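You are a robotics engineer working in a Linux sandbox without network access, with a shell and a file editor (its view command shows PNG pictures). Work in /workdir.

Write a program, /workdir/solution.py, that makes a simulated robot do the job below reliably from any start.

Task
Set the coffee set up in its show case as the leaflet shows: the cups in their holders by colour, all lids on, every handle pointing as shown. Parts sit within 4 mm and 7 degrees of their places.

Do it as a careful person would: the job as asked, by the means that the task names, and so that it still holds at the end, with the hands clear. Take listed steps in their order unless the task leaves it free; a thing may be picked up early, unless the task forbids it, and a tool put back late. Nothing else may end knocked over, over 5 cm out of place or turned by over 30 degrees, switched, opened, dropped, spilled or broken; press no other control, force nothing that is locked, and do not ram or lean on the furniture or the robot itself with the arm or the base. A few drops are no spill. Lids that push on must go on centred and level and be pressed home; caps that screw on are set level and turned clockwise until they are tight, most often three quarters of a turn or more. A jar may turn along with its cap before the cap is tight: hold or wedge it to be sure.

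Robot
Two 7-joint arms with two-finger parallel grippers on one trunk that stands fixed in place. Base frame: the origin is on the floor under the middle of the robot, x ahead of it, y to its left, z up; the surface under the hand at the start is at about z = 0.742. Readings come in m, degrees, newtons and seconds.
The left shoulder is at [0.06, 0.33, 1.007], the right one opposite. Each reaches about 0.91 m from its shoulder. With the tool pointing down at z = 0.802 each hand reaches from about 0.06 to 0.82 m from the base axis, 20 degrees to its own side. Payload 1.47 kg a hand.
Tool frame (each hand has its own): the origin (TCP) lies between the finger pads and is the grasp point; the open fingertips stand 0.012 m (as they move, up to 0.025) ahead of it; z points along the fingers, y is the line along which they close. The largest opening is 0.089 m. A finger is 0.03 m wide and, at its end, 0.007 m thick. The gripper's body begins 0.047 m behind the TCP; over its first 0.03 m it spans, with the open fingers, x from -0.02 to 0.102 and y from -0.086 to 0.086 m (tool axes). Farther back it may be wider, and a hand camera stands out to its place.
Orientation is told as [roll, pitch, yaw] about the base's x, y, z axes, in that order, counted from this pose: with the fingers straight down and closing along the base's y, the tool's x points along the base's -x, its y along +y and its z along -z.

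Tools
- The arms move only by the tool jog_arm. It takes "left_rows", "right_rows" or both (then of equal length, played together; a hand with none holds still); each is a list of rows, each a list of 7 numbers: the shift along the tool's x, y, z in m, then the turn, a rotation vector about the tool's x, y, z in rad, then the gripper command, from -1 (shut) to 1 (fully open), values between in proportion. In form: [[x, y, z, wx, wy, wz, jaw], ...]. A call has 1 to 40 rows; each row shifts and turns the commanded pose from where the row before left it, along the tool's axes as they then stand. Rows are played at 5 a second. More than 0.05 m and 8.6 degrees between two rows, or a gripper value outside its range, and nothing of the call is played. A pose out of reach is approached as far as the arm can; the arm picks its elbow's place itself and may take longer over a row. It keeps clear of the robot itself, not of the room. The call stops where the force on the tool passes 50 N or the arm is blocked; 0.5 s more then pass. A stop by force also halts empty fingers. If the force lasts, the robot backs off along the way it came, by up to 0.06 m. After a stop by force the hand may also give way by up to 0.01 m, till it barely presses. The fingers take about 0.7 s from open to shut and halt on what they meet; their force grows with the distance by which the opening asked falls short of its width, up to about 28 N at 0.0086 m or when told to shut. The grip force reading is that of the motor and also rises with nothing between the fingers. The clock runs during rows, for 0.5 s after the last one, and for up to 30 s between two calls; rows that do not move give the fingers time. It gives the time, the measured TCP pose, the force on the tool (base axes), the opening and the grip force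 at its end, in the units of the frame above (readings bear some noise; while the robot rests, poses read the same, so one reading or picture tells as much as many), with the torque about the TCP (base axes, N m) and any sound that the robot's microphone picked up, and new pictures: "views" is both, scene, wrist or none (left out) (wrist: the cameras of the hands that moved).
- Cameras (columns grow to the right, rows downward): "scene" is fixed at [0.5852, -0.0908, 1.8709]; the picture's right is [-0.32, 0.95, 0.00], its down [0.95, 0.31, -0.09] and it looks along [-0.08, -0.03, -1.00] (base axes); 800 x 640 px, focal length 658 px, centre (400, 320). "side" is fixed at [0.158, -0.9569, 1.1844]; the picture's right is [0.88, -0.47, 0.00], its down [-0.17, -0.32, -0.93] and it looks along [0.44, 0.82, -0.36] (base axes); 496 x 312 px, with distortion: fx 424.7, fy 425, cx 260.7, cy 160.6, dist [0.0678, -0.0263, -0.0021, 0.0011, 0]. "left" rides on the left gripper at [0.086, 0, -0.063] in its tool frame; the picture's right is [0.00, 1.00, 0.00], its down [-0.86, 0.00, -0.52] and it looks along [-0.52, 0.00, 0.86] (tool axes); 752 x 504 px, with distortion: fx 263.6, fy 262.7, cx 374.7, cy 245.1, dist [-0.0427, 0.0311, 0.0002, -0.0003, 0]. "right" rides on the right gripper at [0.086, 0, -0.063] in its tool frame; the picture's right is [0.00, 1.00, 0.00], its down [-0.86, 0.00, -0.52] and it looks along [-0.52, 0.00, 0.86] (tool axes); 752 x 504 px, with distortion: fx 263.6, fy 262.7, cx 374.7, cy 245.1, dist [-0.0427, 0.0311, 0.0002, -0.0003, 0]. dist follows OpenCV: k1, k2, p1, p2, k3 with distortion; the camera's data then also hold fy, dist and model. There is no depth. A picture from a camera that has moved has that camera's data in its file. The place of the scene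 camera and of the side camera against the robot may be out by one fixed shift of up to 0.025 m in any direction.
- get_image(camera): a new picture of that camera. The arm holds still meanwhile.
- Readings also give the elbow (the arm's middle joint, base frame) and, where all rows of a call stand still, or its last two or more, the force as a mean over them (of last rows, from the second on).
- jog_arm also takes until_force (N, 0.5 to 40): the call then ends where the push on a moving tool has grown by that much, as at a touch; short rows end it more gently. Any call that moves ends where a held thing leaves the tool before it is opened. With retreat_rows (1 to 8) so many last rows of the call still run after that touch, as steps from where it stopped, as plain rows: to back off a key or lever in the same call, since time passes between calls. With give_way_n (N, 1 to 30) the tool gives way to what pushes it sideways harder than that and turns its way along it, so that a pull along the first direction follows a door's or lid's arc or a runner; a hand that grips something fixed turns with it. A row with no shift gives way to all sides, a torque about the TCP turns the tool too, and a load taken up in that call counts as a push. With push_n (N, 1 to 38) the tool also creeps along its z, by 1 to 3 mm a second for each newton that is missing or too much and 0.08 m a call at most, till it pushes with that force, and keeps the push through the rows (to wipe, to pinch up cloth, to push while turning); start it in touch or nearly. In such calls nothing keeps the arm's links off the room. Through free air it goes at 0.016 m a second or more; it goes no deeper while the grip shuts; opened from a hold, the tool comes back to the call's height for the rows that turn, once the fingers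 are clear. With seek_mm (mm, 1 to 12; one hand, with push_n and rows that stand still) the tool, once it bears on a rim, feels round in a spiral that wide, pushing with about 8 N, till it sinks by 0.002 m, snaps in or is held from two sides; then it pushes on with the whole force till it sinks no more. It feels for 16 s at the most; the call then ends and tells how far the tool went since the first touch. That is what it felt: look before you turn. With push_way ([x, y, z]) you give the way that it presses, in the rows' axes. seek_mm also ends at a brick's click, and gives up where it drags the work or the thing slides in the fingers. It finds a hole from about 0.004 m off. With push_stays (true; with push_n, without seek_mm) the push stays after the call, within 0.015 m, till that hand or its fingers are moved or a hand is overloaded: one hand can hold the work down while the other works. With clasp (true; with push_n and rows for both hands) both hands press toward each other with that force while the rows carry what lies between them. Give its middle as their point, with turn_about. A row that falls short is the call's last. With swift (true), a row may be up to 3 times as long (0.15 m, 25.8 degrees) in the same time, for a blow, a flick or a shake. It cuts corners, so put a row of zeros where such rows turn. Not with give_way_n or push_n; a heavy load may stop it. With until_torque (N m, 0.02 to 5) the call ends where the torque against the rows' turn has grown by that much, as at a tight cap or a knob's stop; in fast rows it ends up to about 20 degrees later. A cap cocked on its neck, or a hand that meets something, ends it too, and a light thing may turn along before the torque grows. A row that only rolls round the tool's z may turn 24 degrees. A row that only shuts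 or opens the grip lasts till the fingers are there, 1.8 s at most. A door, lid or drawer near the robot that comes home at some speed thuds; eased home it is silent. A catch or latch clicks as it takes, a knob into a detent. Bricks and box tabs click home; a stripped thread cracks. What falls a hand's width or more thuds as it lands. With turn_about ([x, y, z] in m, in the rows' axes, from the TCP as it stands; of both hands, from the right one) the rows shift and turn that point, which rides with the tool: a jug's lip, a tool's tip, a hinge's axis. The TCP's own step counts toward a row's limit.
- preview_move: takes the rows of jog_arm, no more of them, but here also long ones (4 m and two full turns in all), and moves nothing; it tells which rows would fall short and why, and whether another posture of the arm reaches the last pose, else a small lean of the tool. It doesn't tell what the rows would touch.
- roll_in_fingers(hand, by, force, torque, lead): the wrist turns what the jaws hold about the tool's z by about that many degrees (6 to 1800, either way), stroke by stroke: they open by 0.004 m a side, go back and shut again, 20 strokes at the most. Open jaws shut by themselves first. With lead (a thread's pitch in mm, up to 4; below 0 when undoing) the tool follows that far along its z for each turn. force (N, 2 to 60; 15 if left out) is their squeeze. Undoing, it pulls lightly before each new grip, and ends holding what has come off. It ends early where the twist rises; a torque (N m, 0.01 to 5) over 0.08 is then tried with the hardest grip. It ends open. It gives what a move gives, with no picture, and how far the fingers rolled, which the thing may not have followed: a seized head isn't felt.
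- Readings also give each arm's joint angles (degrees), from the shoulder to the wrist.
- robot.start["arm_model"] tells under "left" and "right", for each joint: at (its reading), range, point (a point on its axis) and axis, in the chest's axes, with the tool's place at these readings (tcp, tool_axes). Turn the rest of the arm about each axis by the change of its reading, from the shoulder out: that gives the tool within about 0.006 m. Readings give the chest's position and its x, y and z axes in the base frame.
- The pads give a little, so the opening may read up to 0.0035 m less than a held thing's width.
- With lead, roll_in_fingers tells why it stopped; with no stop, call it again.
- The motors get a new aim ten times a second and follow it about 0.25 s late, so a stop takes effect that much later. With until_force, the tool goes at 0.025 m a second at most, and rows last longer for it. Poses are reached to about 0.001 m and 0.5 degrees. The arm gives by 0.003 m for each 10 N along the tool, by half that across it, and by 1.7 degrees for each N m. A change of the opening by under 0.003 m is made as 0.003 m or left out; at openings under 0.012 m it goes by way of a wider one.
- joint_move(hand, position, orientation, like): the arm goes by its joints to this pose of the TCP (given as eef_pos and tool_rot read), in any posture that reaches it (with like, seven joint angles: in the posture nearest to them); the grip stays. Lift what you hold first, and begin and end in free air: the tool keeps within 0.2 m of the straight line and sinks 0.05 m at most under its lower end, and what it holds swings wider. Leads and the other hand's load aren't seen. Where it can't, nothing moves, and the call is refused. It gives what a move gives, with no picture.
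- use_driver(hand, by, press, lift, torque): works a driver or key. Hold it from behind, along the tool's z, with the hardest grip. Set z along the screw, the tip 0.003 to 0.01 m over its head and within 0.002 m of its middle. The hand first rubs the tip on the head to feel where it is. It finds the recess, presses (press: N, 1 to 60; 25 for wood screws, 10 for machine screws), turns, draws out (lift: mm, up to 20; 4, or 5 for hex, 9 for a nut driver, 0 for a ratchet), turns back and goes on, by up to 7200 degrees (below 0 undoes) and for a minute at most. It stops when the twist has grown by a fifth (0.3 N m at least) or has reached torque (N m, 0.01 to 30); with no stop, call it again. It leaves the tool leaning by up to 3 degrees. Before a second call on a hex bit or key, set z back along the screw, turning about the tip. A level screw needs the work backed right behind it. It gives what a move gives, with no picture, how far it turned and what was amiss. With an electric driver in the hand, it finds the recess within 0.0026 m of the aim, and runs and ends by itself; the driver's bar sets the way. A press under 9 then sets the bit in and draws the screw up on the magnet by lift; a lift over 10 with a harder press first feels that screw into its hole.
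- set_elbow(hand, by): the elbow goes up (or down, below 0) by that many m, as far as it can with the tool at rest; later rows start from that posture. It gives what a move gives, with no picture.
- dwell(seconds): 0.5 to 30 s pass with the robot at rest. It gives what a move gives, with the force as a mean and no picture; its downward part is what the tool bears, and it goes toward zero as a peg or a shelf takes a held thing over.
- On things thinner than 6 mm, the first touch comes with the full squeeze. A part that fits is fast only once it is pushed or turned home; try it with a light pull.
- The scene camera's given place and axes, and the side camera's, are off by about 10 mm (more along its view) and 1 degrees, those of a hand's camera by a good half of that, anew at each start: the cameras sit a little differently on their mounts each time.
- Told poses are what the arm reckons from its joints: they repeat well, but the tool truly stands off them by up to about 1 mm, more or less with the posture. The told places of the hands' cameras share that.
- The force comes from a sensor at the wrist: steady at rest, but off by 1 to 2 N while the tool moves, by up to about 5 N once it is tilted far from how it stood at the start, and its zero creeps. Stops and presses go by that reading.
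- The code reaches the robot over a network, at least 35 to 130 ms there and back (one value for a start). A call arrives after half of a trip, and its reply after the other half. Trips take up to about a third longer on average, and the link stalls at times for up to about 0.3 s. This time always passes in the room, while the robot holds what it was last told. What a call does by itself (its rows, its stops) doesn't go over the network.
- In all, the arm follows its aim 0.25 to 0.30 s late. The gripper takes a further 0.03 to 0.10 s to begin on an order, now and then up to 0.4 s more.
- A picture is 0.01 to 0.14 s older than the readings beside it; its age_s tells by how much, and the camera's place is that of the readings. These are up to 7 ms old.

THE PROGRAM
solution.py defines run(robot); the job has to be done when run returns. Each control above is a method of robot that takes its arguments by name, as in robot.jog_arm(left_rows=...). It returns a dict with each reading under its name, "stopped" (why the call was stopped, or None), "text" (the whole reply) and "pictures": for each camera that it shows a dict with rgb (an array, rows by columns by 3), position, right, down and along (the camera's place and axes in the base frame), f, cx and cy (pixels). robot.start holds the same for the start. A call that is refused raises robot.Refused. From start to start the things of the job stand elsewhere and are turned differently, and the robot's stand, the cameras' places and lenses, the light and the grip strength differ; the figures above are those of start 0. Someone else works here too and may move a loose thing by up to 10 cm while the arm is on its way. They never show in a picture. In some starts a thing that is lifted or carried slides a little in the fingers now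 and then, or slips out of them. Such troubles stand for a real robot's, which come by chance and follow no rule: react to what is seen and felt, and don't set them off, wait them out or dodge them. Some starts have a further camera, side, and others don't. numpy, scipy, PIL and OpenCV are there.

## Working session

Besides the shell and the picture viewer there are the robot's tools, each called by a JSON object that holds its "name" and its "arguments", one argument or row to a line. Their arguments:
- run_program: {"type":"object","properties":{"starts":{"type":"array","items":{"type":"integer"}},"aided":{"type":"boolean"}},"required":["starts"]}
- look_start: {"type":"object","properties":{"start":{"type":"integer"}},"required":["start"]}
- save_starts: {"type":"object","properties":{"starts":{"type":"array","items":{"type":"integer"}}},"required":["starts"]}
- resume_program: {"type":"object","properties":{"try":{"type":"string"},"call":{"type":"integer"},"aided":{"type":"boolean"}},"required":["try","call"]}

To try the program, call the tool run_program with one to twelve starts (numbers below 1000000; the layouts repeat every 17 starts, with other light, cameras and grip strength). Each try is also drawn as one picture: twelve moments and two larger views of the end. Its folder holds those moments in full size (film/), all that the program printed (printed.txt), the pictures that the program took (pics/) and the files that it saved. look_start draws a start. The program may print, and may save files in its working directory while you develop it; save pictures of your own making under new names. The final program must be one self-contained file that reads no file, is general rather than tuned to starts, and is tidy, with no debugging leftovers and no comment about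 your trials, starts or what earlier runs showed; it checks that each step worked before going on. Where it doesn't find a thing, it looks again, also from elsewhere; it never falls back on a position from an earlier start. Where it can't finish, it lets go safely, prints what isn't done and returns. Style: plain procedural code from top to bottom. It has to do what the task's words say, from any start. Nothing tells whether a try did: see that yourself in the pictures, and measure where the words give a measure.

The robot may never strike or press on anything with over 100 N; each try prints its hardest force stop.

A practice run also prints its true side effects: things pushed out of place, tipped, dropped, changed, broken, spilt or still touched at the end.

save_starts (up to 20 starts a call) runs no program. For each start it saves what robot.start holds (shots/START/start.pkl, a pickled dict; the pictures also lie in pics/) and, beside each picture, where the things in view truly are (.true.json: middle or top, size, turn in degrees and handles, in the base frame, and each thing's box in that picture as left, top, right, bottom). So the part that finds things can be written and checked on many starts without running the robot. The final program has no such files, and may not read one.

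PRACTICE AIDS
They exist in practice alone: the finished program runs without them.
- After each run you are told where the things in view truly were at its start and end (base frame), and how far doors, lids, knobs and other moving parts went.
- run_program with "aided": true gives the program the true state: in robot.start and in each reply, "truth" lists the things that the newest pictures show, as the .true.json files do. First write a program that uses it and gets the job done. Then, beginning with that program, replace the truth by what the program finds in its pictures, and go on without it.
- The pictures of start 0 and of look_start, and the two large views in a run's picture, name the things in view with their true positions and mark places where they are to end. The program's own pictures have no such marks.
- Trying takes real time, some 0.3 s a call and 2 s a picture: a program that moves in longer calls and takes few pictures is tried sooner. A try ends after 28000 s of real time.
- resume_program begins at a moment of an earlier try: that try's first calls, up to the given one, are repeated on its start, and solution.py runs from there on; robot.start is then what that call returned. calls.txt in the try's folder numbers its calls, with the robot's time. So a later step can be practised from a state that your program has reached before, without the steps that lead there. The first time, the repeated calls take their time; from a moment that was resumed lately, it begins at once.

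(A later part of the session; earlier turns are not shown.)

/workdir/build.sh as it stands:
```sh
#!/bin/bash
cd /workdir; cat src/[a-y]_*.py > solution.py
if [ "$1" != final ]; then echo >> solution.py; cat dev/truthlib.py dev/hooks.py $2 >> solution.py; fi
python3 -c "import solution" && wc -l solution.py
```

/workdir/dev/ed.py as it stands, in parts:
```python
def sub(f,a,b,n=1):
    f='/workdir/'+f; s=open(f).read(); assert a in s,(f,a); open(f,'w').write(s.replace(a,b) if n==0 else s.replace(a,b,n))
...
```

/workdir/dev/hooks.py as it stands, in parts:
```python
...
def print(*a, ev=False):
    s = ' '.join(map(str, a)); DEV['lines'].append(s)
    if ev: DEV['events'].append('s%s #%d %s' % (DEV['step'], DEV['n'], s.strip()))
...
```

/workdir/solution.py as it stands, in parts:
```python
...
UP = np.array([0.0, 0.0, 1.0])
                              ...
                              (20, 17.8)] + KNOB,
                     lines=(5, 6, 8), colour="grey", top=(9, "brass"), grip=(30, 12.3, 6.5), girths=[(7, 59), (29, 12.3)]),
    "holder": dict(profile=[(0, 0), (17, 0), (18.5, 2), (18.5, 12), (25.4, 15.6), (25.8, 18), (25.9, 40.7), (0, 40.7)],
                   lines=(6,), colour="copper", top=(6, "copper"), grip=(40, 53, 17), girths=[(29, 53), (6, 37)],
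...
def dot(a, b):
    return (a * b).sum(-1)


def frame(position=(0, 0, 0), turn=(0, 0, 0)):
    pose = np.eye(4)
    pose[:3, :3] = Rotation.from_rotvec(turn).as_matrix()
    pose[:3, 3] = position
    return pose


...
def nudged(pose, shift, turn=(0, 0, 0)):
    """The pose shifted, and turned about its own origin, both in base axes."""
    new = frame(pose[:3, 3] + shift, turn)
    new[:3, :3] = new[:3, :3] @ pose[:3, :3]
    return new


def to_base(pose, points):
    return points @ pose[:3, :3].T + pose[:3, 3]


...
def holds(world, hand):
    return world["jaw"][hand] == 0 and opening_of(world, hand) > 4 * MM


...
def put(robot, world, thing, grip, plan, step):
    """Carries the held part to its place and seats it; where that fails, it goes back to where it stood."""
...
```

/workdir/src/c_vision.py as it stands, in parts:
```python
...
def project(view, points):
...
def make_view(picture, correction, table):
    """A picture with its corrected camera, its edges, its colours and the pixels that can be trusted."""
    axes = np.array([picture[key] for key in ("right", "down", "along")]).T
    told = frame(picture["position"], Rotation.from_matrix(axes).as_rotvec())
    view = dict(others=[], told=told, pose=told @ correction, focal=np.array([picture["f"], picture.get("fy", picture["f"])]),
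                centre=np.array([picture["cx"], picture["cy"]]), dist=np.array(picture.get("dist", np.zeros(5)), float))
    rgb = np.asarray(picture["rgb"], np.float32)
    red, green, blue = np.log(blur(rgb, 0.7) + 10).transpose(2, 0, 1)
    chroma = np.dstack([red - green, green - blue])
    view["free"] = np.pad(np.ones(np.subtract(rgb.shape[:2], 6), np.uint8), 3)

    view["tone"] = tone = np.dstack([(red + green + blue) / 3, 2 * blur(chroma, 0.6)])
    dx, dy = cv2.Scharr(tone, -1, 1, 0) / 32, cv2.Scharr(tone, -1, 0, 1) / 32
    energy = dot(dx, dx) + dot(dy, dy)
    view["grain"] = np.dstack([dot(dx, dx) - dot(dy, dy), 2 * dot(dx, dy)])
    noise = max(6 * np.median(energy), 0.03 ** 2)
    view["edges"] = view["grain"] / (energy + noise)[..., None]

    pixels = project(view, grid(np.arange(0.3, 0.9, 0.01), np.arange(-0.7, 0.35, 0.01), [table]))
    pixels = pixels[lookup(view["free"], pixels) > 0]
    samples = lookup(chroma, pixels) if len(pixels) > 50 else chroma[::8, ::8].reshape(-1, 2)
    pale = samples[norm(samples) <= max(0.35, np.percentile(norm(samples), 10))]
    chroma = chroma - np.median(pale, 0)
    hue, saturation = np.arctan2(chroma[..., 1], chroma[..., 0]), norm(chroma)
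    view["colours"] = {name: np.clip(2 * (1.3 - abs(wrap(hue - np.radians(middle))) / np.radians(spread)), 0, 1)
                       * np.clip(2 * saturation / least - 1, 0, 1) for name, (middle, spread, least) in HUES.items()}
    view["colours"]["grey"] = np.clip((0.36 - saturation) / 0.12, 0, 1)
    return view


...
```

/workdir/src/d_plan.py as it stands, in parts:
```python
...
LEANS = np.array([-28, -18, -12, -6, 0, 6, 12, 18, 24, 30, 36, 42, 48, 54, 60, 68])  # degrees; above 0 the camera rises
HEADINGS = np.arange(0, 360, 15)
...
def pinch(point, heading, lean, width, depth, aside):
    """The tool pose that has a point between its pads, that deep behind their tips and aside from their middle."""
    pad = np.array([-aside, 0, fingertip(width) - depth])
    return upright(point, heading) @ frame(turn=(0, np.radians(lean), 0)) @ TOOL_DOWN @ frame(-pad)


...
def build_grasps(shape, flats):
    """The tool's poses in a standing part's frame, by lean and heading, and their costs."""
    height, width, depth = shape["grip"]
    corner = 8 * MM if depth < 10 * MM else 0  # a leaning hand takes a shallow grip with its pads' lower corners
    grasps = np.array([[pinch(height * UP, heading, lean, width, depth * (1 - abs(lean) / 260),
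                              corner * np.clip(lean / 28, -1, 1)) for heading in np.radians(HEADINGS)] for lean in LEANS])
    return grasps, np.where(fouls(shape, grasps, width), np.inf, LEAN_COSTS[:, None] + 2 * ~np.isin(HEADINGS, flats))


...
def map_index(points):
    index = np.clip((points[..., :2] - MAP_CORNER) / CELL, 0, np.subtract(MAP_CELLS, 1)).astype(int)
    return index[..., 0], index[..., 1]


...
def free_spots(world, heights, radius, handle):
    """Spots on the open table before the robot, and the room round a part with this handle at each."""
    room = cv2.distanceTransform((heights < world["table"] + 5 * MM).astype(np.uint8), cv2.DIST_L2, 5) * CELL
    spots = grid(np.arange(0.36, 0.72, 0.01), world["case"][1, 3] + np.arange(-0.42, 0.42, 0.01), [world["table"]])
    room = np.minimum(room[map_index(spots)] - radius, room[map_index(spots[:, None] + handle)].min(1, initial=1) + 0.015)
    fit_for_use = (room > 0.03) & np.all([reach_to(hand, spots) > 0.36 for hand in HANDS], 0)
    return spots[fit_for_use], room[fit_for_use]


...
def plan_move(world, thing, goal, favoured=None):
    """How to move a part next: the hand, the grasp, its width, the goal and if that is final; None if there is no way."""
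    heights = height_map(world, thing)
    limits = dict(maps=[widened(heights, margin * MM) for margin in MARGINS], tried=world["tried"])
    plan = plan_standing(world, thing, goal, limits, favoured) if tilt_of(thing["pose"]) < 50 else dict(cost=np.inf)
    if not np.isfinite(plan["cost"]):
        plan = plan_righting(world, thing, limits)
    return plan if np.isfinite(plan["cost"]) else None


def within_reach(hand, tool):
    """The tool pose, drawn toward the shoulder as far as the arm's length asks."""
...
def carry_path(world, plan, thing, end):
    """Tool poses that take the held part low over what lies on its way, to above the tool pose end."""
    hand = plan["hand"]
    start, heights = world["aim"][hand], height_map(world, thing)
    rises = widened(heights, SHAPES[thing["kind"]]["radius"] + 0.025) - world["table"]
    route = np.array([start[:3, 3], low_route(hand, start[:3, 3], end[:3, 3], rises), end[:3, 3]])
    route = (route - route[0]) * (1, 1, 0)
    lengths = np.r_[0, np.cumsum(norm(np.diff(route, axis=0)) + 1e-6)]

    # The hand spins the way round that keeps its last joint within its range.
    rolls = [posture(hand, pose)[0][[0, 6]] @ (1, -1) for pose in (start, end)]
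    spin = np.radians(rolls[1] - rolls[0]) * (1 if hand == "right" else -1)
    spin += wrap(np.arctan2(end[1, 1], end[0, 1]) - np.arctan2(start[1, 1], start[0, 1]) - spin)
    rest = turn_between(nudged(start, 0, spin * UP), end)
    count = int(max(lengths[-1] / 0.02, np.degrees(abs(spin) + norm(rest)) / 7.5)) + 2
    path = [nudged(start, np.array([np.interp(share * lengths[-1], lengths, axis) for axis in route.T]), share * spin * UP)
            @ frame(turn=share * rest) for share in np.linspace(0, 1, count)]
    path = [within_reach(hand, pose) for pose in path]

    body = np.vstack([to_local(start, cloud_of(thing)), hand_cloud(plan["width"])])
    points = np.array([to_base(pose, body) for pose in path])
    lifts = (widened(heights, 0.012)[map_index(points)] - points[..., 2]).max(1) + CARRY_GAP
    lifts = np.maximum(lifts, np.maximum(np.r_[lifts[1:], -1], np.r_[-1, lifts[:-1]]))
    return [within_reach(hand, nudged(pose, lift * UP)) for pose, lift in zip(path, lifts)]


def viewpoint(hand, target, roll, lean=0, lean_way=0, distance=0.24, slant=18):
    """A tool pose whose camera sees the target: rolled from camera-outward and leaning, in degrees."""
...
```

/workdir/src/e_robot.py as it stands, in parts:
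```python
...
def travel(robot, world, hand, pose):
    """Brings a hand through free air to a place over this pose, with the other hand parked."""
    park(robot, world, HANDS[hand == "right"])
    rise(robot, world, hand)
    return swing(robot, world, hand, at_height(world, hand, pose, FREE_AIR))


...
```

```bash
cd /workdir && cat src/e_robot.py src/f_find.py
```

```text
# ---------------------------------------------------------------- moving and looking
FREE_AIR = 0.19  # the TCP's height over the table from which the arm may swing
SWEEP = [("right", 0.55, -0.15), ("right", 0.4, -0.45), ("right", 0.7, -0.55), ("left", 0.45, 0.1), ("left", 0.68, 0.25)]


def tool_pose(world, hand):
    reading = world["reading"]
    turn = Rotation.from_euler("xyz", reading[hand + "_tool_rot"], degrees=True)
    return frame(reading[hand + "_eef_pos"], turn.as_rotvec()) @ TOOL_DOWN


def opening_of(world, hand):
    return world["reading"][hand + "_opening"]


def glide(robot, world, hand, poses, step=0.04, **options):
    """Moves the tool along straight lines through these poses; True if nothing stopped it and it got there."""
    rows, last, jaw = [], world["aim"][hand], 2 * world["jaw"][hand] / FULL_OPENING - 1
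    for pose in poses:
        shift, turn = pose[:3, 3] - last[:3, 3], turn_between(last, pose)
        count = int(max(norm(shift) / step, np.degrees(norm(turn)) / 8)) + 1
        for i in range(count):
            axes = (last @ frame(turn=turn * i / count))[:3, :3]
            rows.append(np.r_[shift @ axes / count, turn / count, jaw].tolist())
        last = pose
    rows.append([0, 0, 0, 0, 0, 0, float(jaw)])
    for first in range(0, len(rows), 40):
        world["reading"] = robot.jog_arm(**{hand + "_rows": rows[first:first + 40]}, **options)
        if world["reading"]["stopped"]:
            break
    arrived = not world["reading"]["stopped"] and norm((tool_pose(world, hand) - last)[:3, 3]) < 4 * MM
    world["aim"][hand] = last if arrived else tool_pose(world, hand)
    return arrived


def joint_move(robot, world, hand, pose):
    try:
        world["reading"] = robot.joint_move(
            hand=hand, position=pose[:3, 3].tolist(), like=np.clip(posture(hand, pose)[0], -175, 175).tolist(),
            orientation=Rotation.from_matrix((pose @ TOOL_DOWN)[:3, :3]).as_euler("xyz", degrees=True).tolist())
    except robot.Refused:
        return False
    world["aim"][hand] = tool_pose(world, hand) if world["reading"]["stopped"] else pose
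    return not world["reading"]["stopped"]


def drawn_in(hand, heading, radius):
    """A pose high over the table, that far from the shoulder, with the camera outward."""
    return upright(SHOULDERS[hand] + polar(radius, heading, 0.03), heading + np.pi) @ TOOL_DOWN


def swing(robot, world, hand, pose):
    """Takes the arm by its joints to a pose in free air, elbow up, if need be in two goes; True if it got there."""
    halfway = drawn_in(hand, heading_to(hand, (pose + world["aim"][hand])[:3, 3] / 2), 0.4)
    return joint_move(robot, world, hand, pose) or all(joint_move(robot, world, hand, go) for go in (halfway, pose))


def set_jaw(robot, world, hand, opening):
    if opening != world["jaw"][hand]:
        world["jaw"][hand] = min(opening, FULL_OPENING)
        glide(robot, world, hand, [])


def at_height(world, hand, pose, height):
    """The tool pose raised to at least that height over the table."""
    return within_reach(hand, nudged(pose, UP * max(0, world["table"] + height - pose[2, 3])))


def rise(robot, world, hand):
    """Lifts the hand straight up and on to where it can swing freely."""
    aim = world["aim"][hand]
    if aim[2, 3] < world["table"] + FREE_AIR - 0.01:
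        glide(robot, world, hand, [at_height(world, hand, aim, height) for height in (0.13, FREE_AIR)])


def park(robot, world, hand):
    """Takes a hand out of the scene camera's sight and out of the other hand's way."""
    pose = drawn_in(hand, np.radians(65 if hand == "left" else -85), 0.28)
    if norm((world["aim"][hand] - pose)[:3, 3]) > 0.01:
        rise(robot, world, hand)
        swing(robot, world, hand, pose)


def travel(robot, world, hand, pose):
    """Brings a hand through free air to a place over this pose, with the other hand parked."""
    park(robot, world, HANDS[hand == "right"])
    rise(robot, world, hand)
    return swing(robot, world, hand, at_height(world, hand, pose, FREE_AIR))


def look(robot, world, camera):
    """A new view; in a hand's camera the fingers are taken out."""
    if camera in HANDS:
        world["reading"] = robot.dwell(seconds=0.5)
    picture = robot.get_image(camera=camera)["pictures"][camera]
    view = make_view(picture, world["correction"][camera], world["table"])
    if camera in HANDS:
        fingers = box_corners(hand_boxes(opening_of(world, camera))[:3])
        view = without(view, to_base(tool_pose(world, camera), fingers))
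    return view


def overview(robot, world):
    """The scene camera's view with both arms out of it."""
    for hand in HANDS:
        park(robot, world, hand)
    return look(robot, world, "scene")


def close_views(robot, world, hand, place, rolls):
    """Views of a place by a hand's camera from several sides; the hand leans out toward far places."""
    set_jaw(robot, world, hand, FULL_OPENING)
    lean = np.clip((reach_to(hand, place) - 0.62) * 200, 0, 50)
    poses = [viewpoint(hand, place, roll, lean, slant=32) for roll in rolls]
    return [look(robot, world, hand) for pose in poses if travel(robot, world, hand, pose)]


def among(world, view, thing=None):
    """The view, told of all parts but this one, which may hide what is looked for."""
    return dict(view, others=[other for other in all_things(world) if other is not thing])


# ---------------------------------------------------------------- calibration
def fit_wells(view, table):
    """The case's pose as this view alone has it, or None."""
    case = find_case(view, table)
    if case is None:
        return None
    case = fit([view], "case", case, (10, 10, 15, 1, 1, 2), (12, 8, 5, 3, 2, 2))
    weight = match_edges(view, "case", case, 1)[3]
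    return case if weight.mean() > 0.5 else None


def calibrate_hand(robot, world, hand):
    """Finds how a hand's camera sits on its mount, and the case's pose, from views of the wells from all sides."""
    matches = []
    for roll, lean, lean_way in ((-150, 10, 0), (-80, 25, -40), (0, 40, 0), (80, 25, 40), (150, 0, 0)):
        roll *= 1 if hand == "right" else -1
        if travel(robot, world, hand, viewpoint(hand, to_base(world["case"], VELVET * UP), roll, lean, lean_way, 0.27)):
            view = look(robot, world, hand)
            case = fit_wells(view, world["table"])
            if case is not None:
                points, found, normals, weight = match_edges(view, "case", case, 2)
                matches.append((view, to_local(case, points), found, normals * weight[:, None]))
                start = np.r_[np.zeros(6), case[:3, 3], yaw_of(case)]

    def misfit(x):
        mount, case = frame(x[:3], x[3:6]), upright(x[6:9], x[9])
        return np.concatenate([dot(project(dict(view, pose=view["told"] @ mount), to_base(case, points)) - found, normals)
                               for view, points, found, normals in matches])

    if len(matches) < 4:
        return None
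    result = least_squares(misfit, start, loss="soft_l1", x_scale=1e-3)
    if np.percentile(abs(result.fun), 90) > 1.5:
        return None
    world["correction"][hand] = frame(result.x[:3], result.x[3:6])
    return upright(result.x[6:9], result.x[9])


def calibrate(robot, world):
    """Finds the case and corrects all three cameras by it; True if that worked and the case stood still."""
    world["case"] = first = find_case(overview(robot, world), world["table"])
    for hand, x, y in SWEEP:
        if world["case"] is None and travel(robot, world, hand, viewpoint(hand, np.array([x, y, world["table"]]), 0, 10,
                                                                         distance=0.42)):
            world["case"] = find_case(look(robot, world, hand), world["table"])
    for hand in HANDS[::-1]:
        if world["case"] is not None:
            world["case"] = calibrate_hand(robot, world, hand)
    view = overview(robot, world)
    last, case = find_case(view, world["table"]), fit_wells(view, world["table"])
    if world["case"] is None or case is None or (first is not None and norm((last - first)[:3, 3]) > 5 * MM):
        return False
    world["correction"]["scene"] = np.linalg.inv(view["told"]) @ world["case"] @ np.linalg.inv(case) @ view["pose"]
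    world.update(table=world["case"][2, 3], backdrop=view["tone"])
    return True


# ---------------------------------------------------------------- keeping track of things
def cells_around(world, place, radius):
    steps = np.arange(-radius, radius + MM, 0.03)
    return grid(place[0] + steps, place[1] + steps, [world["table"]])


def nearer_hand(place):
    return min(HANDS, key=lambda hand: reach_to(hand, place))


def kinds_left(world):
    return [kind for step, (kind, _, _, _) in enumerate(STEPS) if step not in world["placed"]]


def place_of(world, step):
    """Where a step's part belongs: over its well's middle, or halfway from there to that of the part under it."""
    _, well, height, base = STEPS[step]
    place = world["case"] @ frame((*WELLS[well, :2], height * MM))
    if base is not None:
        place[:2, 3] = (place[:2, 3] + middle_of(world["placed"][base])[:2]) / 2
    return place


def handle_error(world, thing):
    """By how many degrees a part's handle points off the way that the leaflet shows."""
    turn = wrap(yaw_of(thing["pose"]) - yaw_of(world["case"]))
    return abs(np.degrees(turn)) if SHAPES[thing["kind"]]["wire"] else 0


def is_seated(world, thing, step):
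    """True if the part sits in this step's place, so that it needs a small twist at most."""
    off = middle_of(thing) - middle_of(dict(thing, pose=place_of(world, step)))
    return (norm(off[:2]) < 3.5 * MM and abs(off[2]) < 2.5 * MM
            and tilt_of(thing["pose"]) < 4.5 and handle_error(world, thing) < 20)


def is_covered(world, thing):
    return any(other is not thing and stands_in(other, thing) for other in world["placed"].values())


def survey(robot, world):
    """Finds the case, the leaflet and the loose parts in the scene camera; gives its view."""
    view = overview(robot, world)
    case = follow_case(view, world["case"])
    if norm((case - world["case"])[:3, 3]) > 5 * MM or norm(turn_between(case, world["case"])) > 0.04:
        for thing in world["placed"].values():
            thing["pose"] = case @ np.linalg.inv(world["case"]) @ thing["pose"]
        world["case"] = case
    leaflet = find_leaflet(view, world["case"])
    if leaflet is not None:
        world["leaflet"] = leaflet
    view = without(view, [leaflet_cloud(world), *map(cloud_of, world["placed"].values())])
    cells = grid(np.arange(0.21, 1, 0.03), np.arange(-0.87, 0.6, 0.03), [world["table"]])
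    world["loose"] = share_out(detect(view, world["case"], cells), kinds_left(world))
    return view


def look_around(world, view, kind, place, radius=0.12):
    """Updates the parts near a place from a close view; gives the nearest one of that kind, or None."""
    view = without(view, [leaflet_cloud(world), *map(cloud_of, world["placed"].values())])
    seen = strongest(detect(view, world["case"], cells_around(world, place, radius)), CLEAR)
    world["loose"] = seen + [thing for thing in world["loose"] if norm((thing["pose"][:3, 3] - place)[:2]) > 0.02
                             and not any(overlap(thing, other) for other in seen)]
    return min((thing for thing in seen if thing["kind"] == kind), default=None,
               key=lambda thing: norm(thing["pose"][:3, 3] - place))


def refit(world, views, thing, freedoms, axes=np.eye(3), least=SURE):
    """Fits a known part to close views; a later, wider freedom counts only if it fits clearly better. True if seen."""
    views = [among(world, view, thing) for view in views]
    if is_covered(world, thing):  # what it carries vouches for its place, so only the handle is looked at
        thing["pose"] = settle(views, thing, (0, 0, 0, 0, 0, 10))["pose"]
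        return True
    pivot, best = frame(SHAPES[thing["kind"]]["grip"][0] * UP), dict(score=-1)
    for freedom in freedoms:
        steps = [np.arange(-(doubt // half), doubt // half + 1) * 2 * half for doubt, half in zip(freedom, (1, 1, 1, 4, 4))]
        poses = [nudged(thing["pose"] @ pivot, 0, turn) @ np.linalg.inv(pivot)
                 for turn in np.radians(grid(*steps[3:], [0])) @ axes]
        seen = best_match(views, thing["kind"], poses, grid(*steps[:3]) * MM @ axes, freedom, axes)
        if seen["score"] > best["score"] + BETTER:
            best = seen
    if best["score"] > least:
        thing.update(best)
    return best["score"] > least


def odd_places(world, view):
    """Where the scene camera shows something that is neither a known part nor was there at first."""
    view = without(view, [cloud_of(thing) for thing in world["loose"] if thing["score"] > CLEAR])
    change = blur(view["tone"] - world["backdrop"], 1.5)
    changed = norm(change - np.median(change, (0, 1))) > 0.25
    textured = blur(norm(view["edges"]), 3) > 0.25
    odd = blur(np.float32(changed * textured * cv2.erode(view["free"], np.ones((5, 5)))), 8)
    rows, columns = np.nonzero((odd == cv2.dilate(odd, np.ones((31, 31)))) & (odd > 0.15))
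    order = np.argsort(-odd[rows, columns])
    return [on_level(view, np.float64([columns[i], rows[i]]), world["table"] + 0.03)[0] for i in order]


def takes_place_of(thing, other):
    """True if a part seen here would coincide with the other, enclose it, or be buried in it head down."""
    def within(inner, outer):
        return inside(SHAPES[outer["kind"]], to_local(outer["pose"], middle_of(inner)), 8 * MM)

    wider = SHAPES[thing["kind"]]["radius"] > SHAPES[other["kind"]]["radius"]
    return (norm(middle_of(other) - middle_of(thing)) < 8 * MM or (wider and within(other, thing))
            or (tilt_of(thing["pose"]) > 150 and within(thing, other)))


def any_attitude(world, views, kind, place):
    """The part as at least two of these views show it near a place, tilted in any way, or None."""
    poses = [frame(place, polar(tilt, way, 0)) @ frame(-SHAPES[kind]["height"] / 2 * UP)
             for tilt in np.radians(np.arange(0, 181, 18)) for way in ring_angles(np.sin(tilt), 0.32)]
    rises = np.arange(-12, 68 if over_case(world["case"], place) else 14, 4)
    shifts = grid(*[np.arange(-24, 25, 4)] * 2, rises) * MM
    thing = best_match(views, kind, poses, shifts, (4, 4, 4, 10, 10, 1000))
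    views = [among(world, view) for view in views]
    thing = settle(views, thing, (2, 2, 2, 4, 4, 10))
    pose, lift = levelled(thing), 2
    if pose[2, 3] < world["table"] + 6 * MM:
        pose[2, 3], lift = world["table"], 0
    level = settle(views, dict(thing, pose=pose), (2, 2, lift, 0, 0, 10))
    if level["score"] + BETTER * (tilt_of(thing["pose"]) < 20) > thing["score"]:
        thing = level
    thing["score"] = np.mean(sorted(likeness(unexplained(view), kind, thing["pose"]) for view in views)[-2:])
    possible = not any(takes_place_of(thing, other) for other in all_things(world))
    return thing if possible and thing["score"] > (FAINT if kind == "cup lid" else FALLEN) else None


def hunt(robot, world, kind, places, roll):
    """Looks for a part that lies about one of the places in any attitude; gives it, or None."""
    for place in places:
        views = close_views(robot, world, nearer_hand(place), place, roll + np.array([-115, 0, 115]))
        others = [thing for thing in world["loose"] if norm((middle_of(thing) - place)[:2]) > 0.04
                  or (thing["score"] > CLEAR and thing["kind"] != kind)]
        thing = len(views) > 1 and any_attitude(dict(world, loose=others), views, kind, place)
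        if thing:
            world["loose"] = others + [thing]
            return thing
    return None


def approach(robot, world, thing, step):
    """Brings the hand that is to take a standing part over it; gives the part as seen from there, or None."""
    plan = plan_move(world, thing, place_of(world, step))
    if plan and travel(robot, world, plan["hand"], thing["pose"] @ plan["grasp"]):
        return look_around(world, look(robot, world, plan["hand"]), thing["kind"], thing["pose"][:3, 3])
    return None


def sweep(robot, world, kind):
    """Searches the whole table with the hands' cameras for a standing part; gives it, or None."""
    for hand, x, y in SWEEP:
        place = np.array([x, y, world["table"]])
        if travel(robot, world, hand, viewpoint(hand, place, 0, 10, distance=0.42)):
            thing = look_around(world, look(robot, world, hand), kind, place, 0.27)
            if thing:
                return thing
    return None


def locate(robot, world, step, wary):
    """Finds a part for this step, a stray one first, and has it seen from close by; None if there is none.

    If wary, a part that seems to stand upright is looked at from all sides as well.
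    """
    kind, view = STEPS[step][0], survey(robot, world)
    standing = [thing for thing in world["loose"] if thing["kind"] == kind]
    standing.sort(key=lambda thing: (thing["score"] < CLEAR, to_local(world["case"], middle_of(thing))[0]))
    odd = odd_places(world, view)
    wells = [to_base(world["case"], np.array([x, y, 0.03])) for x, y, _ in WELLS]
    found = None
    if sum(thing["score"] > CLEAR for thing in standing) < kinds_left(world).count(kind):
        found = hunt(robot, world, kind, odd[:3] + [wells[STEPS[step][1]]], 0)
    for thing in standing:
        if wary:
            found = found or hunt(robot, world, kind, [middle_of(thing)], -35)
        found = found or approach(robot, world, thing, step) or hunt(robot, world, kind, [middle_of(thing)], 0)
    return found or hunt(robot, world, kind, odd[:5] + wells, 35) or sweep(robot, world, kind)
```

```bash
cd /workdir && cat src/g_job.py; cat dev/ed.py; cat dev/hooks.py
```

```text
# ---------------------------------------------------------------- handling a part
ATTEMPTS, ROUNDS = 10, 3
HANDLE_AIM, HANDLE_LIMIT = 3.5, 4.5  # degrees: how true a handle is set, and from where it is set anew
SEATED_OR_NOT = [(2, 2, 0.1, 0, 0, 20), (2, 2, 4, 4, 4, 20)]


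def holds(world, hand):
    return world["jaw"][hand] == 0 and opening_of(world, hand) > 4 * MM


def set_down(robot, world, hand, gap):
    """Lowers the hand through a gap till what it holds touches down."""
    glide(robot, world, hand, [nudged(world["aim"][hand], -(gap + 3 * MM) * UP)], step=2 * MM, until_force=3)


def let_go(robot, world, hand):
    """Opens the fingers a little and draws them up out of the way."""
    set_jaw(robot, world, hand, opening_of(world, hand) + 0.8 * SPREAD)
    glide(robot, world, hand, [within_reach(hand, nudged(world["aim"][hand], up * UP)) for up in (0.025, 0.06)], step=0.015)


def take(robot, world, thing, plan):
    """Comes down on a part, with a last look, and grips it; gives its pose in the tool's frame, or None."""
    hand, tool = plan["hand"], thing["pose"] @ plan["grasp"]
    world["tried"][hand].append(tool)
    if not travel(robot, world, hand, tool):
        return None
    world["jaw"][hand] = FULL_OPENING
    if not glide(robot, world, hand, [within_reach(hand, nudged(tool, up * UP)) for up in (0.09, 0.06)]):
        return None
    least = SURE if tilt_of(thing["pose"]) < 10 else SURE / 2  # a fallen part shows poorly from some sides
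    if not refit(world, [look(robot, world, hand)], thing, [(3, 3, 0, 0, 0, 5)], least=least):
        return None
    tool = thing["pose"] @ plan["grasp"]
    set_jaw(robot, world, hand, plan["width"] + SPREAD)
    if glide(robot, world, hand, [nudged(tool, 0.04 * UP)], step=0.012):
        glide(robot, world, hand, [tool], step=0.004, until_force=5)
    if norm((tool_pose(world, hand) - tool)[:3, 3]) > 3 * MM:
        return None
    set_jaw(robot, world, hand, 0)
    if not holds(world, hand) or abs(opening_of(world, hand) - plan["width"]) > plan.get("give", 5 * MM):
        let_go(robot, world, hand)
        return None
    view, reached = look(robot, world, hand), tool_pose(world, hand)
    thing["pose"] = nudged(thing["pose"], to_local(tool, reached[:3, 3])[1] * tool[:3, 1])  # the fingers centre it
    refit(world, [view], thing, [(0.5, 0.5, 0.1, 0, 0, 0), (3, 3, 0.1, 0, 0, 5)])
    return np.linalg.inv(reached) @ thing["pose"]


def carry(robot, world, plan, thing, grip, goal):
    """Takes the held part to above a goal; True if it got there and is still held."""
    hand = plan["hand"]
    thing["pose"] = tool_pose(world, hand) @ grip
    path = carry_path(world, plan, thing, goal @ np.linalg.inv(grip))
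    return holds(world, hand) and glide(robot, world, hand, path, step=0.025) and holds(world, hand)


def see_grip(robot, world, hand, thing, grip):
    """Looks how the held part sits in the fingers now; gives the view and its pose in the tool's frame."""
    view, tool = look(robot, world, hand), tool_pose(world, hand)
    thing["pose"] = tool @ grip
    refit(world, [view], thing, [(0, 0, 0, 0, 0, 0), (4, 0.3, 4, 0, 0, 0), (4, 0.3, 4, 0, 8, 5)], tool[:3, :3].T)
    return view, np.linalg.inv(tool) @ thing["pose"]


def see_place(world, view, step):
    """Corrects the case, or the part that is to carry this step's, by a close view; True if it shows there."""
    base = STEPS[step][3]
    if base is not None:
        return refit(world, [view], world["placed"][base], [(1, 1, 0, 0, 0, 1)])
    view = among(world, view)
    case = fit([view], "case", world["case"], (2, 2, 0, 0, 0, 0.5), (8, 5, 3, 2, 2))
    _, pixels, _, weight = match_edges(view, "case", case, 1)
    if weight.sum() < 0.5 * max(20, lookup(view["free"], pixels).sum()):
        return False
    world["case"] = case
    return True


def seat(robot, world, hand, tool, entry):
    """Lowers the held part with light touches, a little to each side where it meets a rim; True once it is down."""
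    width = opening_of(world, hand)
    way = np.arctan2(tool[1, 0], tool[0, 0]) + np.radians([0, 0, 180, 60, 240, 120, 300])
    for shift in polar(np.r_[0, [1.7 * MM] * 6], way, 0):
        over, aim = nudged(tool, shift + (entry + 3 * MM) * UP), world["aim"][hand]
        level = max(over[2, 3] - aim[2, 3], 0)
        if not glide(robot, world, hand, [nudged(aim, level * UP), over], step=0.01):
            return False
        glide(robot, world, hand, [nudged(tool, shift - 3 * MM * UP)], step=1.5 * MM, until_force=3)
        if opening_of(world, hand) < 0.7 * width:
            return False
        if tool_pose(world, hand)[2, 3] < tool[2, 3] + entry / 2:
            return True
    return False


def put(robot, world, thing, grip, plan, step):
    """Carries the held part to its place and seats it; where that fails, it goes back to where it stood."""
    hand, origin, (kind, _, height, base) = plan["hand"], thing["pose"], STEPS[step]
    entry = (VELVET if base is None else STEPS[base][2] * MM + SHAPES[STEPS[base][0]]["height"]) - height * MM
    aside = nudged(plan["goal"], -0.03 * unit((plan["goal"] @ plan["grasp"])[:3, 0] * (1, 1, 0)))
    for _ in range(2 if plan["final"] else 0):
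        if not carry(robot, world, plan, thing, grip, aside):
            break
        view, grip = see_grip(robot, world, hand, thing, grip)
        if not see_place(world, view, step):
            break
        goal = nudged(plan["goal"], (place_of(world, step) - plan["goal"])[:3, 3])
        if carry(robot, world, plan, thing, grip, goal) and seat(robot, world, hand, goal @ np.linalg.inv(grip), entry):
            thing["pose"] = goal
            return True
    goal = origin if plan["final"] else plan["goal"]
    if carry(robot, world, plan, thing, grip, goal):
        glide(robot, world, hand, [nudged(goal @ np.linalg.inv(grip), 0.015 * UP)], step=0.01)
    if holds(world, hand):
        foot = cloud_of(dict(thing, pose=world["aim"][hand] @ grip))[:, 2].min()
        set_down(robot, world, hand, foot - world["table"])
    return False


def busy_hand(world):
    return min(HANDS, key=lambda hand: world["aim"][hand][2, 3])


def check_on(robot, world, hand, thing):
    """Looks from two sides at the part that this hand has just let go of; True if it is seen about there."""
    set_jaw(robot, world, hand, FULL_OPENING)
    roll = posture(hand, world["aim"][hand])[0][6]
    views = [look(robot, world, hand)]
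    views += close_views(robot, world, hand, middle_of(thing), [roll - np.copysign(140, roll)])
    return refit(world, views, thing, SEATED_OR_NOT)


def move_part(robot, world, thing, step):
    """Moves a part once, to its place or toward it; gives the part if it is then seen at its place, else None."""
    plan = plan_move(world, thing, place_of(world, step), busy_hand(world))
    grip = plan and take(robot, world, thing, plan)
    if grip is None:
        return None
    seated = put(robot, world, thing, grip, plan, step)
    let_go(robot, world, plan["hand"])
    return thing if seated and check_on(robot, world, plan["hand"], thing) else None


def place_part(robot, world, step):
    """Brings one part to its seat, looking anew after whatever goes wrong."""
    thing, world["tried"] = None, {hand: [] for hand in HANDS}
    for attempt in range(ATTEMPTS):
        thing = thing or locate(robot, world, step, wary=attempt > 1)
        if thing is None:
            return
        if not is_seated(world, thing, step):
            thing = move_part(robot, world, thing, step)
        if thing and is_seated(world, thing, step):
            thing["pose"] = levelled(thing)
            thing["pose"][2, 3] = place_of(world, step)[2, 3]
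            world["placed"][step] = thing
            world["loose"] = [other for other in world["loose"] if other is not thing]
            return


def point_handle(robot, world, thing):
    """Twists a seated part till its handle is seen to point along the case."""
    world["tried"] = {hand: [] for hand in HANDS}
    for _ in range(ROUNDS):
        if handle_error(world, thing) < HANDLE_AIM:
            return
        plan = plan_move(world, thing, upright(thing["pose"][:3, 3], yaw_of(world["case"])), busy_hand(world))
        grip = take(robot, world, thing, plan) if plan and plan["final"] else None
        if grip is None:
            continue
        thing["pose"] = upright(thing["pose"][:3, 3], yaw_of(world["case"]))
        glide(robot, world, plan["hand"], [thing["pose"] @ np.linalg.inv(grip)])
        let_go(robot, world, plan["hand"])
        check_on(robot, world, plan["hand"], thing)


def review(robot, world):
    """Looks the case over, from the lids down, and strikes off the parts that have left their seats."""
    survey(robot, world)
    middle = to_base(world["case"], 0.05 * UP)
    views = close_views(robot, world, nearer_hand(middle), middle, (-110, 0, 110))
    for step, thing in sorted(world["placed"].items(), reverse=True) if views else []:
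        if not (refit(world, views, thing, SEATED_OR_NOT) and is_seated(world, thing, step)
                or any(STEPS[other][3] == step for other in world["placed"])):
            del world["placed"][step]


def steps_left(world):
    return [step for step in range(len(STEPS))
            if step not in world["placed"] or handle_error(world, world["placed"][step]) > HANDLE_LIMIT]


def set_up(robot, world):
    """Goes through the leaflet's steps, looks the result over, and goes through what is left again."""
    for _ in range(ROUNDS):
        for step in steps_left(world):
            if step not in world["placed"] and STEPS[step][3] in (None, *world["placed"]):
                place_part(robot, world, step)
            if step in world["placed"]:
                point_handle(robot, world, world["placed"][step])
        review(robot, world)
        if not steps_left(world):
            return


def run(robot):
    world = dict(reading=robot.start, table=0.742, case=None, leaflet=None, placed={}, loose=[],
                 jaw={hand: FULL_OPENING for hand in HANDS}, correction={name: np.eye(4) for name in (*HANDS, "scene")})
    world["aim"] = {hand: tool_pose(world, hand) for hand in HANDS}
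    try:
        if any(calibrate(robot, world) for _ in range(ROUNDS)):
            set_up(robot, world)
        else:
            print("The empty case wasn't found.")
    except Exception as error:  # whatever goes wrong, the hands end empty and clear
        print("Had to stop:", repr(error))
    for hand in HANDS:
        if holds(world, hand):
            set_down(robot, world, hand, world["aim"][hand][2, 3] - world["table"])
            let_go(robot, world, hand)
        park(robot, world, hand)
    left = [STEPS[step][0] for step in steps_left(world)]
    print("Not in place: " + ", ".join(left) if left else "The coffee set is in its case.")
def sub(f,a,b,n=1):
    f='/workdir/'+f; s=open(f).read(); assert a in s,(f,a); open(f,'w').write(s.replace(a,b) if n==0 else s.replace(a,b,n))
def between(f,a,b,new):
    f='/workdir/'+f; s=open(f).read(); i=s.index(a); j=s.index(b,i) if b else len(s); open(f,'w').write(s[:i]+new+s[j:])
A,B,C,D,E,F,G=['src/'+x+'.py' for x in 'a_model b_hand c_vision d_plan e_robot f_find g_job'.split()]; H='dev/hooks.py'


# ======== development hooks
import pickle, time, inspect, builtins, traceback
np.set_printoptions(precision=1, suppress=True, linewidth=200)
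DEV = dict(log=[], truth=[], t0=time.time(), lines=[], events=[], fits=[], n=0, step=None, known={})
def print(*a, ev=False):
    s = ' '.join(map(str, a)); DEV['lines'].append(s)
    if ev: DEV['events'].append('s%s #%d %s' % (DEV['step'], DEV['n'], s.strip()))
def _true(kind, pose, T=None):
    c = [t for t in true_things(T or DEV['truth']) if t['kind'] == kind]
    return min(c, key=lambda t: norm((t['pose'] - pose)[:3, 3])) if c else None
def _err(kind, pose, T=None):
    t = _true(kind, pose, T)
    if not t: return 'notruth'
    y = np.degrees(wrap(yaw_of(pose) - yaw_of(t['pose']))) if kind in ('pot', 'holder', 'case') else 0
    h = 0 if kind == 'case' else SHAPES[kind]['height'] / 2
    return 'err%s y%.1f tilt %.1f/%s' % ((to_base(pose, h * UP) - to_base(t['pose'], h * UP)) * 1e3, y, tilt_of(pose), t['tilt'])
def _caller(): return [f.function for f in inspect.stack(0)[2:9] if f.function not in ('inner', 'look', 'call', 'overview', 'close_views', '<listcomp>', '<lambda>')][0]
def _world():
    return pickle.loads(pickle.dumps({k: ({a: b for a, b in v.items() if a not in ('pictures', 'text', 'truth')} if k == 'reading' else v) for k, v in DEV['world'].items() if k != 'backdrop'}))
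class _Proxy:
    def __init__(s, r): s.r = r; s.start = r.start; s.Refused = r.Refused
    def __getattr__(s, name):
        def call(**kw):
            DEV['n'] += 1
            try: out = getattr(s.r, name)(**kw)
            except s.Refused as e:
                print('   REFUSED', name, str(e)[:80], kw.get('position'), ev=True); raise
            if out.get('truth'): DEV['truth'] = out['truth']
            if out.get('stopped') and 'changed by as much' not in out['stopped']: print('   STOP', _caller(), out['stopped'][8:68], ev=True)
            for k in out:
                if 'sound' in k or 'hear' in k: print('   SOUND', out[k], ev=True)
            if name == 'get_image':
                p = out['pictures'][kw['camera']]
                DEV['log'].append(dict(n=DEV['n'], cam=kw['camera'], by=_caller(), step=DEV['step'], pic={k: v for k, v in p.items() if k != 'rgb'},
                    png=cv2.imencode('.png', p['rgb'])[1], truth=out.get('truth'), world=_world()))
            return out
        return call
def _hook(name, after=None, before=None):
    f = globals()[name]
    def inner(*a, **k):
        if before: before(*a, **k)
        out = f(*a, **k)
        if after: after(out, *a, **k)
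        return out
    globals()[name] = inner
def _plan(p, w, t, g, *a, **k):
    if p is None: return print('  plan None', t['kind'], t['pose'][:3, 3] * 1e3, ev=True)
    qa, qb = (posture(p['hand'], x @ p['grasp']) for x in (t['pose'], p['goal']))
    print('  plan', t['kind'], t['pose'][:2, 3] * 1e3, 's%.2f' % t['score'], _err(t['kind'], t['pose']), p['hand'], 'cost %.1f' % p['cost'], 'final' if p['final'] else 'RELAY %s tilt %.0f' % (p['goal'][:2, 3] * 1e3, tilt_of(p['goal'])),
          'lean %.0f>%.0f' % tuple(np.degrees(np.arcsin((x @ p['grasp'])[2, 0])) for x in (t['pose'], p['goal'])), 'j7 %.0f>%.0f' % (qa[0][6], qb[0][6]), 'slack %.0f %.0f' % (qa[1] * 1e3, qb[1] * 1e3))
def _glide(ok, r, w, h, poses, step=0, **k):
    if len(poses):
        e = (tool_pose(w, h) - poses[-1])[:3, 3] * 1e3; by = _caller()
        if by == 'seat' and k: print('   touch #%d' % DEV['n'], e - (0, 0, 3), w['reading'][h + '_force'], w['reading'][h + '_torque']); DEV['touch'] += 1
        elif not ok and (not k or by == 'take') and 'left the tool' not in (w['reading']['stopped'] or ''): print('   glide fail', by, e, w['reading'][h + '_joint angles'], ev=True)
def _step(r, w, s, *a):
    DEV['step'] = s; print('STEP', s, STEPS[s][0], '#%d' % DEV['n'], 't', w['reading']['t'], 'real %.0f' % (time.time() - DEV['t0']))
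def _survey(o, r, w):
    ok = lambda a, b: a['kind'] == b['kind'] and norm((a['pose'] - b['pose'])[:3, 3]) < .012
    T = [t for t in true_things(DEV['truth']) if t['kind'] in SHAPES and not any(ok(t, p) for p in w['placed'].values())]
    if DEV['truth']:
        extra = [(a['kind'], round(float(a['score']), 2), a['pose'][:2, 3] * 1e3) for a in w['loose'] if not any(ok(a, b) for b in T)]
        miss = [(a['kind'], a['tilt'], a['pose'][:3, 3] * 1e3) for a in T if not any(ok(a, b) for b in w['loose'])]
        if extra or miss: print('  survey extra', extra, 'missed', miss, ev=True)
    weak = [(a['kind'], round(float(a['score']), 2)) for a in w['loose'] if a['score'] < CLEAR]
    if weak or len(w['loose']) < len(kinds_left(w)): print('  survey weak', weak, len(w['loose']), 'of', len(kinds_left(w)), ev=True)
    if w['leaflet'] is None and not DEV['step']: print('  no leaflet', ev=True)
    old = DEV.get('old'); DEV['old'] = [dict(t) for t in w['loose']]
    if old:
        new = [(a['kind'], int(1e3 * min([norm((a['pose'] - b['pose'])[:3, 3]) for b in old if b['kind'] == a['kind']] + [9]))) for a in w['loose'] if not any(ok(a, b) for b in old)]
        if new: print('  survey moved', new, ev=True)
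def _refit0(w, v, t, f, *a, **k): DEV['pre'] = t['pose'].copy()
def _refit(ok, w, v, t, f, *a, **k):
    by = _caller(); d = (middle_of(t) - middle_of(dict(t, pose=DEV['pre']))) * 1e3; turn = np.degrees(turn_between(DEV['pre'], t['pose']))
    DEV['fits'].append(dict(n=DEV['n'], by=by, views=len(v), kind=t['kind'], pre=DEV['pre'], pose=t['pose'].copy(), score=t['score'], ok=ok, freedom=f))
    print('  refit #%d' % DEV['n'], by, t['kind'], ok, 's%.2f' % t['score'], 'moved', d, turn, _err(t['kind'], t['pose']), ev=not ok or (by == 'see_grip' and (norm(d) > 2.5 or norm(turn) > 4)))
def _home(o, w, t, s):
    d = (middle_of(t) - middle_of(dict(t, pose=place_of(w, s)))) * 1e3
    if norm(d) < 30: print('  home', o, d, 'tilt %.1f yaw %.1f' % (tilt_of(t['pose']), np.degrees(wrap(yaw_of(t['pose']) - yaw_of(w['case']))) * bool(SHAPES[t['kind']]['wire'])), ev=not o)
_hook('calibrate', lambda o, r, w: o or print('calibration failed', ev=True), lambda r, w: DEV.update(world=w))
_hook('calibrate_hand', lambda c, r, w, h: print('cal', h, c is not None and _err('case', c, r.start.get('truth')), w['correction'][h][:3, 3] * 1e3))
_hook('plan_move', _plan); _hook('glide', _glide); _hook('place_part', before=_step); _hook('survey', _survey); _hook('refit', _refit, _refit0); _hook('is_seated', _home)
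_hook('seat', lambda o, *a: print('  seat', o, DEV['touch'], ev=DEV['touch'] > 2 or not o), lambda *a: DEV.update(touch=0))
_hook('take', lambda o, r, w, t, p: print('  take', o is not None, opening_of(w, p['hand']), ev=o is None))
_hook('review', lambda o, r, w: print('REVIEW', steps_left(w), [round(float(handle_error(w, t)), 1) for t in w['placed'].values() if SHAPES[t['kind']]['wire']], ev=bool(steps_left(w))))
_hook('point_handle', lambda o, r, w, t: DEV['he'] > HANDLE_AIM and print('  twist %.1f > %.1f' % (DEV['he'], handle_error(w, t)), ev=True), lambda r, w, t: DEV.update(he=handle_error(w, t)))
_hook('odd_places', lambda o, *a: print('  odd', np.array(o) * 1e3))
_hook('see_place', lambda o, *a: o or print('  place not seen', ev=True))
_hook('any_attitude', lambda t, w, v, k, p: print('  hunt', k, p * 1e3, t and ('s%.2f' % t['score'], _err(k, t['pose'])), ev=True))
def _finish(robot):
    pickle.dump(DEV['log'], open('log.pkl', 'wb')); pickle.dump(DEV['fits'], open('fits.pkl', 'wb'))
    T = robot.get_image(camera='scene').get('truth'); end = []
    if T:
        case = [t for e in DEV['log'] for t in true_things(e['truth']) if t['kind'] == 'case'][-1]['pose']
        for kind, well, height, _ in STEPS:
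            p = case @ frame((*WELLS[well, :2], height * MM)); t = _true(kind, p, T)
            end.append('?' if not t else '%.1f/%d' % (norm((t['pose'] - p)[:3, 3]) * 1e3, t['tilt']) + ('/y%.0f' % np.degrees(wrap(yaw_of(t['pose']) - yaw_of(p))) if SHAPES[kind]['wire'] else ''))
    open('trace.txt', 'w').write('\n'.join(DEV['lines']))
    builtins.print('\n'.join(e[:170] for e in DEV['events'][:DEV.get('shown', 22)]) + '\n' + DEV['lines'][-1], 'END', ' '.join(end), 'real %.0f' % (time.time() - DEV['t0']))
_run = run
def run(robot):
    try: _run(_Proxy(robot))
    finally: _finish(robot)
```

```bash
cd /workdir && cat > /tmp/e.py <<'EOF'
exec(open('dev/ed.py').read())
sub(A,'''                     lines=(5, 6, 8), colour="grey", top=(9, "brass"), grip=(30, 12.3, 6.5), girths=[(7, 59), (29, 12.3)]),''',
'''                     lines=(5, 6, 8), colour="grey", top=(9, "brass"), grip=(30, 12.3, 6.5),
                     girths=[(7, 59), (29, 12.3)]),''')
sub(C,'''    view = dict(others=[], told=told, pose=told @ correction, focal=np.array([picture["f"], picture.get("fy", picture["f"])]),
                centre=np.array([picture["cx"], picture["cy"]]), dist=np.array(picture.get("dist", np.zeros(5)), float))
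''','''    view = dict(others=[], told=told, pose=told @ correction, centre=np.array([picture["cx"], picture["cy"]]),
                focal=np.array([picture["f"], picture.get("fy", picture["f"])]),
                dist=np.array(picture.get("dist", np.zeros(5)), float))
''')
sub(D,'''    grasps = np.array([[pinch(height * UP, heading, lean, width, depth * (1 - abs(lean) / 260),
                              corner * np.clip(lean / 28, -1, 1)) for heading in np.radians(HEADINGS)] for lean in LEANS])
''','''    grasps = np.array([[pinch(height * UP, heading, lean, width, depth * (1 - abs(lean) / 260),
                              corner * np.clip(lean / 28, -1, 1))
                        for heading in np.radians(HEADINGS)] for lean in LEANS])
''')
sub(D,'''    room = np.minimum(room[map_index(spots)] - radius, room[map_index(spots[:, None] + handle)].min(1, initial=1) + 0.015)
''','''    at_handle = room[map_index(spots[:, None] + handle)].min(1, initial=1)
    room = np.minimum(room[map_index(spots)] - radius, at_handle + 0.015)
''')
sub(D,'''"""How to move a part next: the hand, the grasp, its width, the goal and if that is final; None if there is no way."""''',
'''"""How to move a part next: the hand, the grasp, its width, the goal and if that is final; or None."""''')
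sub(D,'''    path = [nudged(start, np.array([np.interp(share * lengths[-1], lengths, axis) for axis in route.T]), share * spin * UP)
            @ frame(turn=share * rest) for share in np.linspace(0, 1, count)]
    path = [within_reach(hand, pose) for pose in path]
''','''    path = []
    for share in np.linspace(0, 1, count):
        shift = np.array([np.interp(share * lengths[-1], lengths, axis) for axis in route.T])
        path.append(within_reach(hand, nudged(start, shift, share * spin * UP) @ frame(turn=share * rest)))
''')
sub(E,'''SWEEP = [("right", 0.55, -0.15), ("right", 0.4, -0.45), ("right", 0.7, -0.55), ("left", 0.45, 0.1), ("left", 0.68, 0.25)]
''','''SWEEP = [("right", 0.55, -0.15), ("right", 0.4, -0.45), ("right", 0.7, -0.55),
         ("left", 0.45, 0.1), ("left", 0.68, 0.25)]  # where the hands look to see all of the table
''')
sub(E,'''        return np.concatenate([dot(project(dict(view, pose=view["told"] @ mount), to_base(case, points)) - found, normals)
                               for view, points, found, normals in matches])
''','''        gaps = [dot(project(dict(view, pose=view["told"] @ mount), to_base(case, points)) - found, normals)
                for view, points, found, normals in matches]
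        return np.concatenate(gaps)
''')
sub(E,'''        if world["case"] is None and travel(robot, world, hand, viewpoint(hand, np.array([x, y, world["table"]]), 0, 10,
                                                                         distance=0.42)):
''','''        pose = viewpoint(hand, np.array([x, y, world["table"]]), 0, 10, distance=0.42)
        if world["case"] is None and travel(robot, world, hand, pose):
''')
sub(F,'''        steps = [np.arange(-(doubt // half), doubt // half + 1) * 2 * half for doubt, half in zip(freedom, (1, 1, 1, 4, 4))]
''','''        steps = [np.arange(-(doubt // half), doubt // half + 1) * 2 * half
                 for doubt, half in zip(freedom, (1, 1, 1, 4, 4))]
''')
sub(G,'''hand, origin, (kind, _, height, base) = plan''','''hand, origin, (_, _, height, base) = plan''')
sub(G,'''    seated = put(robot, world, thing, grip, plan, step)
    let_go''','''    seated = put(robot, world, thing, grip, plan, step)
    if not holds(world, plan["hand"]):
        print("The " + thing["kind"] + " slipped out of the fingers.")
    let_go''')
EOF
python3 /tmp/e.py; tail -c 200 src/c_vision.py | cat -A | tail -4; head -3 src/d_plan.py; tail -3 src/e_robot.py | cat -A; head -2 src/f_find.py; ./build.sh final; awk 'length>120{print FILENAME": "FNR}' solution.py; python3 -m pyflakes solution.py 2>&1 | head; python3 -m pycodestyle --max-line-length=120 solution.py 2>&1 | head; grep -n -B3 '^# -----' solution.py
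```

```text
kinds]$
    scores = np.reshape([list(map(score_of, row)) for row in choice], (len(kinds), len(spots)))$
    return strongest([choice[i][j] for i, j in zip(*linear_sum_assignment(-scores ** 2))], SURE)$
# ---------------------------------------------------------------- planning
LEANS = np.array([-28, -18, -12, -6, 0, 6, 12, 18, 24, 30, 36, 42, 48, 54, 60, 68])  # degrees; above 0 the camera rises
HEADINGS = np.arange(0, 360, 15)
    world["correction"]["scene"] = np.linalg.inv(view["told"]) @ world["case"] @ np.linalg.inv(case) @ view["pose"]$
    world.update(table=world["case"][2, 3], backdrop=view["tone"])$
    return True$


1505 solution.py
solution.py: 1298
python3.13: No module named pyflakes
python3.13: No module named pycodestyle
15-UP = np.array([0.0, 0.0, 1.0])
16-HANDS = ("right", "left")
17-
18:# ---------------------------------------------------------------- the set (sizes in mm)
--
61-         ("cup lid", 2, 60, 6), ("cup lid", 3, 60, 7), ("cup lid", 4, 60, 8)]
62-
63-
64:# ---------------------------------------------------------------- geometry
--
229-    return np.vstack(points), np.vstack(ways)
230-
231-
232:# ---------------------------------------------------------------- the hand and the arm
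--
291-    return np.degrees(np.stack(angles, -1)), UPPER_ARM + FOREARM - norm(wrist), wrist + SHOULDERS[hand]
292-
293-
294:# ---------------------------------------------------------------- pictures
--
604-                   key=score_of, default=dict(score=0)) for spot in spots] for kind in kinds]
605-    scores = np.reshape([list(map(score_of, row)) for row in choice], (len(kinds), len(spots)))
606-    return strongest([choice[i][j] for i, j in zip(*linear_sum_assignment(-scores ** 2))], SURE)
607:# ---------------------------------------------------------------- planning
--
915-    return within_reach(hand, tool)
916-
917-
918:# ---------------------------------------------------------------- moving and looking
--
1038-    return dict(view, others=[other for other in all_things(world) if other is not thing])
1039-
1040-
1041:# ---------------------------------------------------------------- calibration
--
1096-    return True
1097-
1098-
1099:# ---------------------------------------------------------------- keeping track of things
--
1277-    return found or hunt(robot, world, kind, odd[:5] + wells, 35) or sweep(robot, world, kind)
1278-
1279-
1280:# ---------------------------------------------------------------- handling a part
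```

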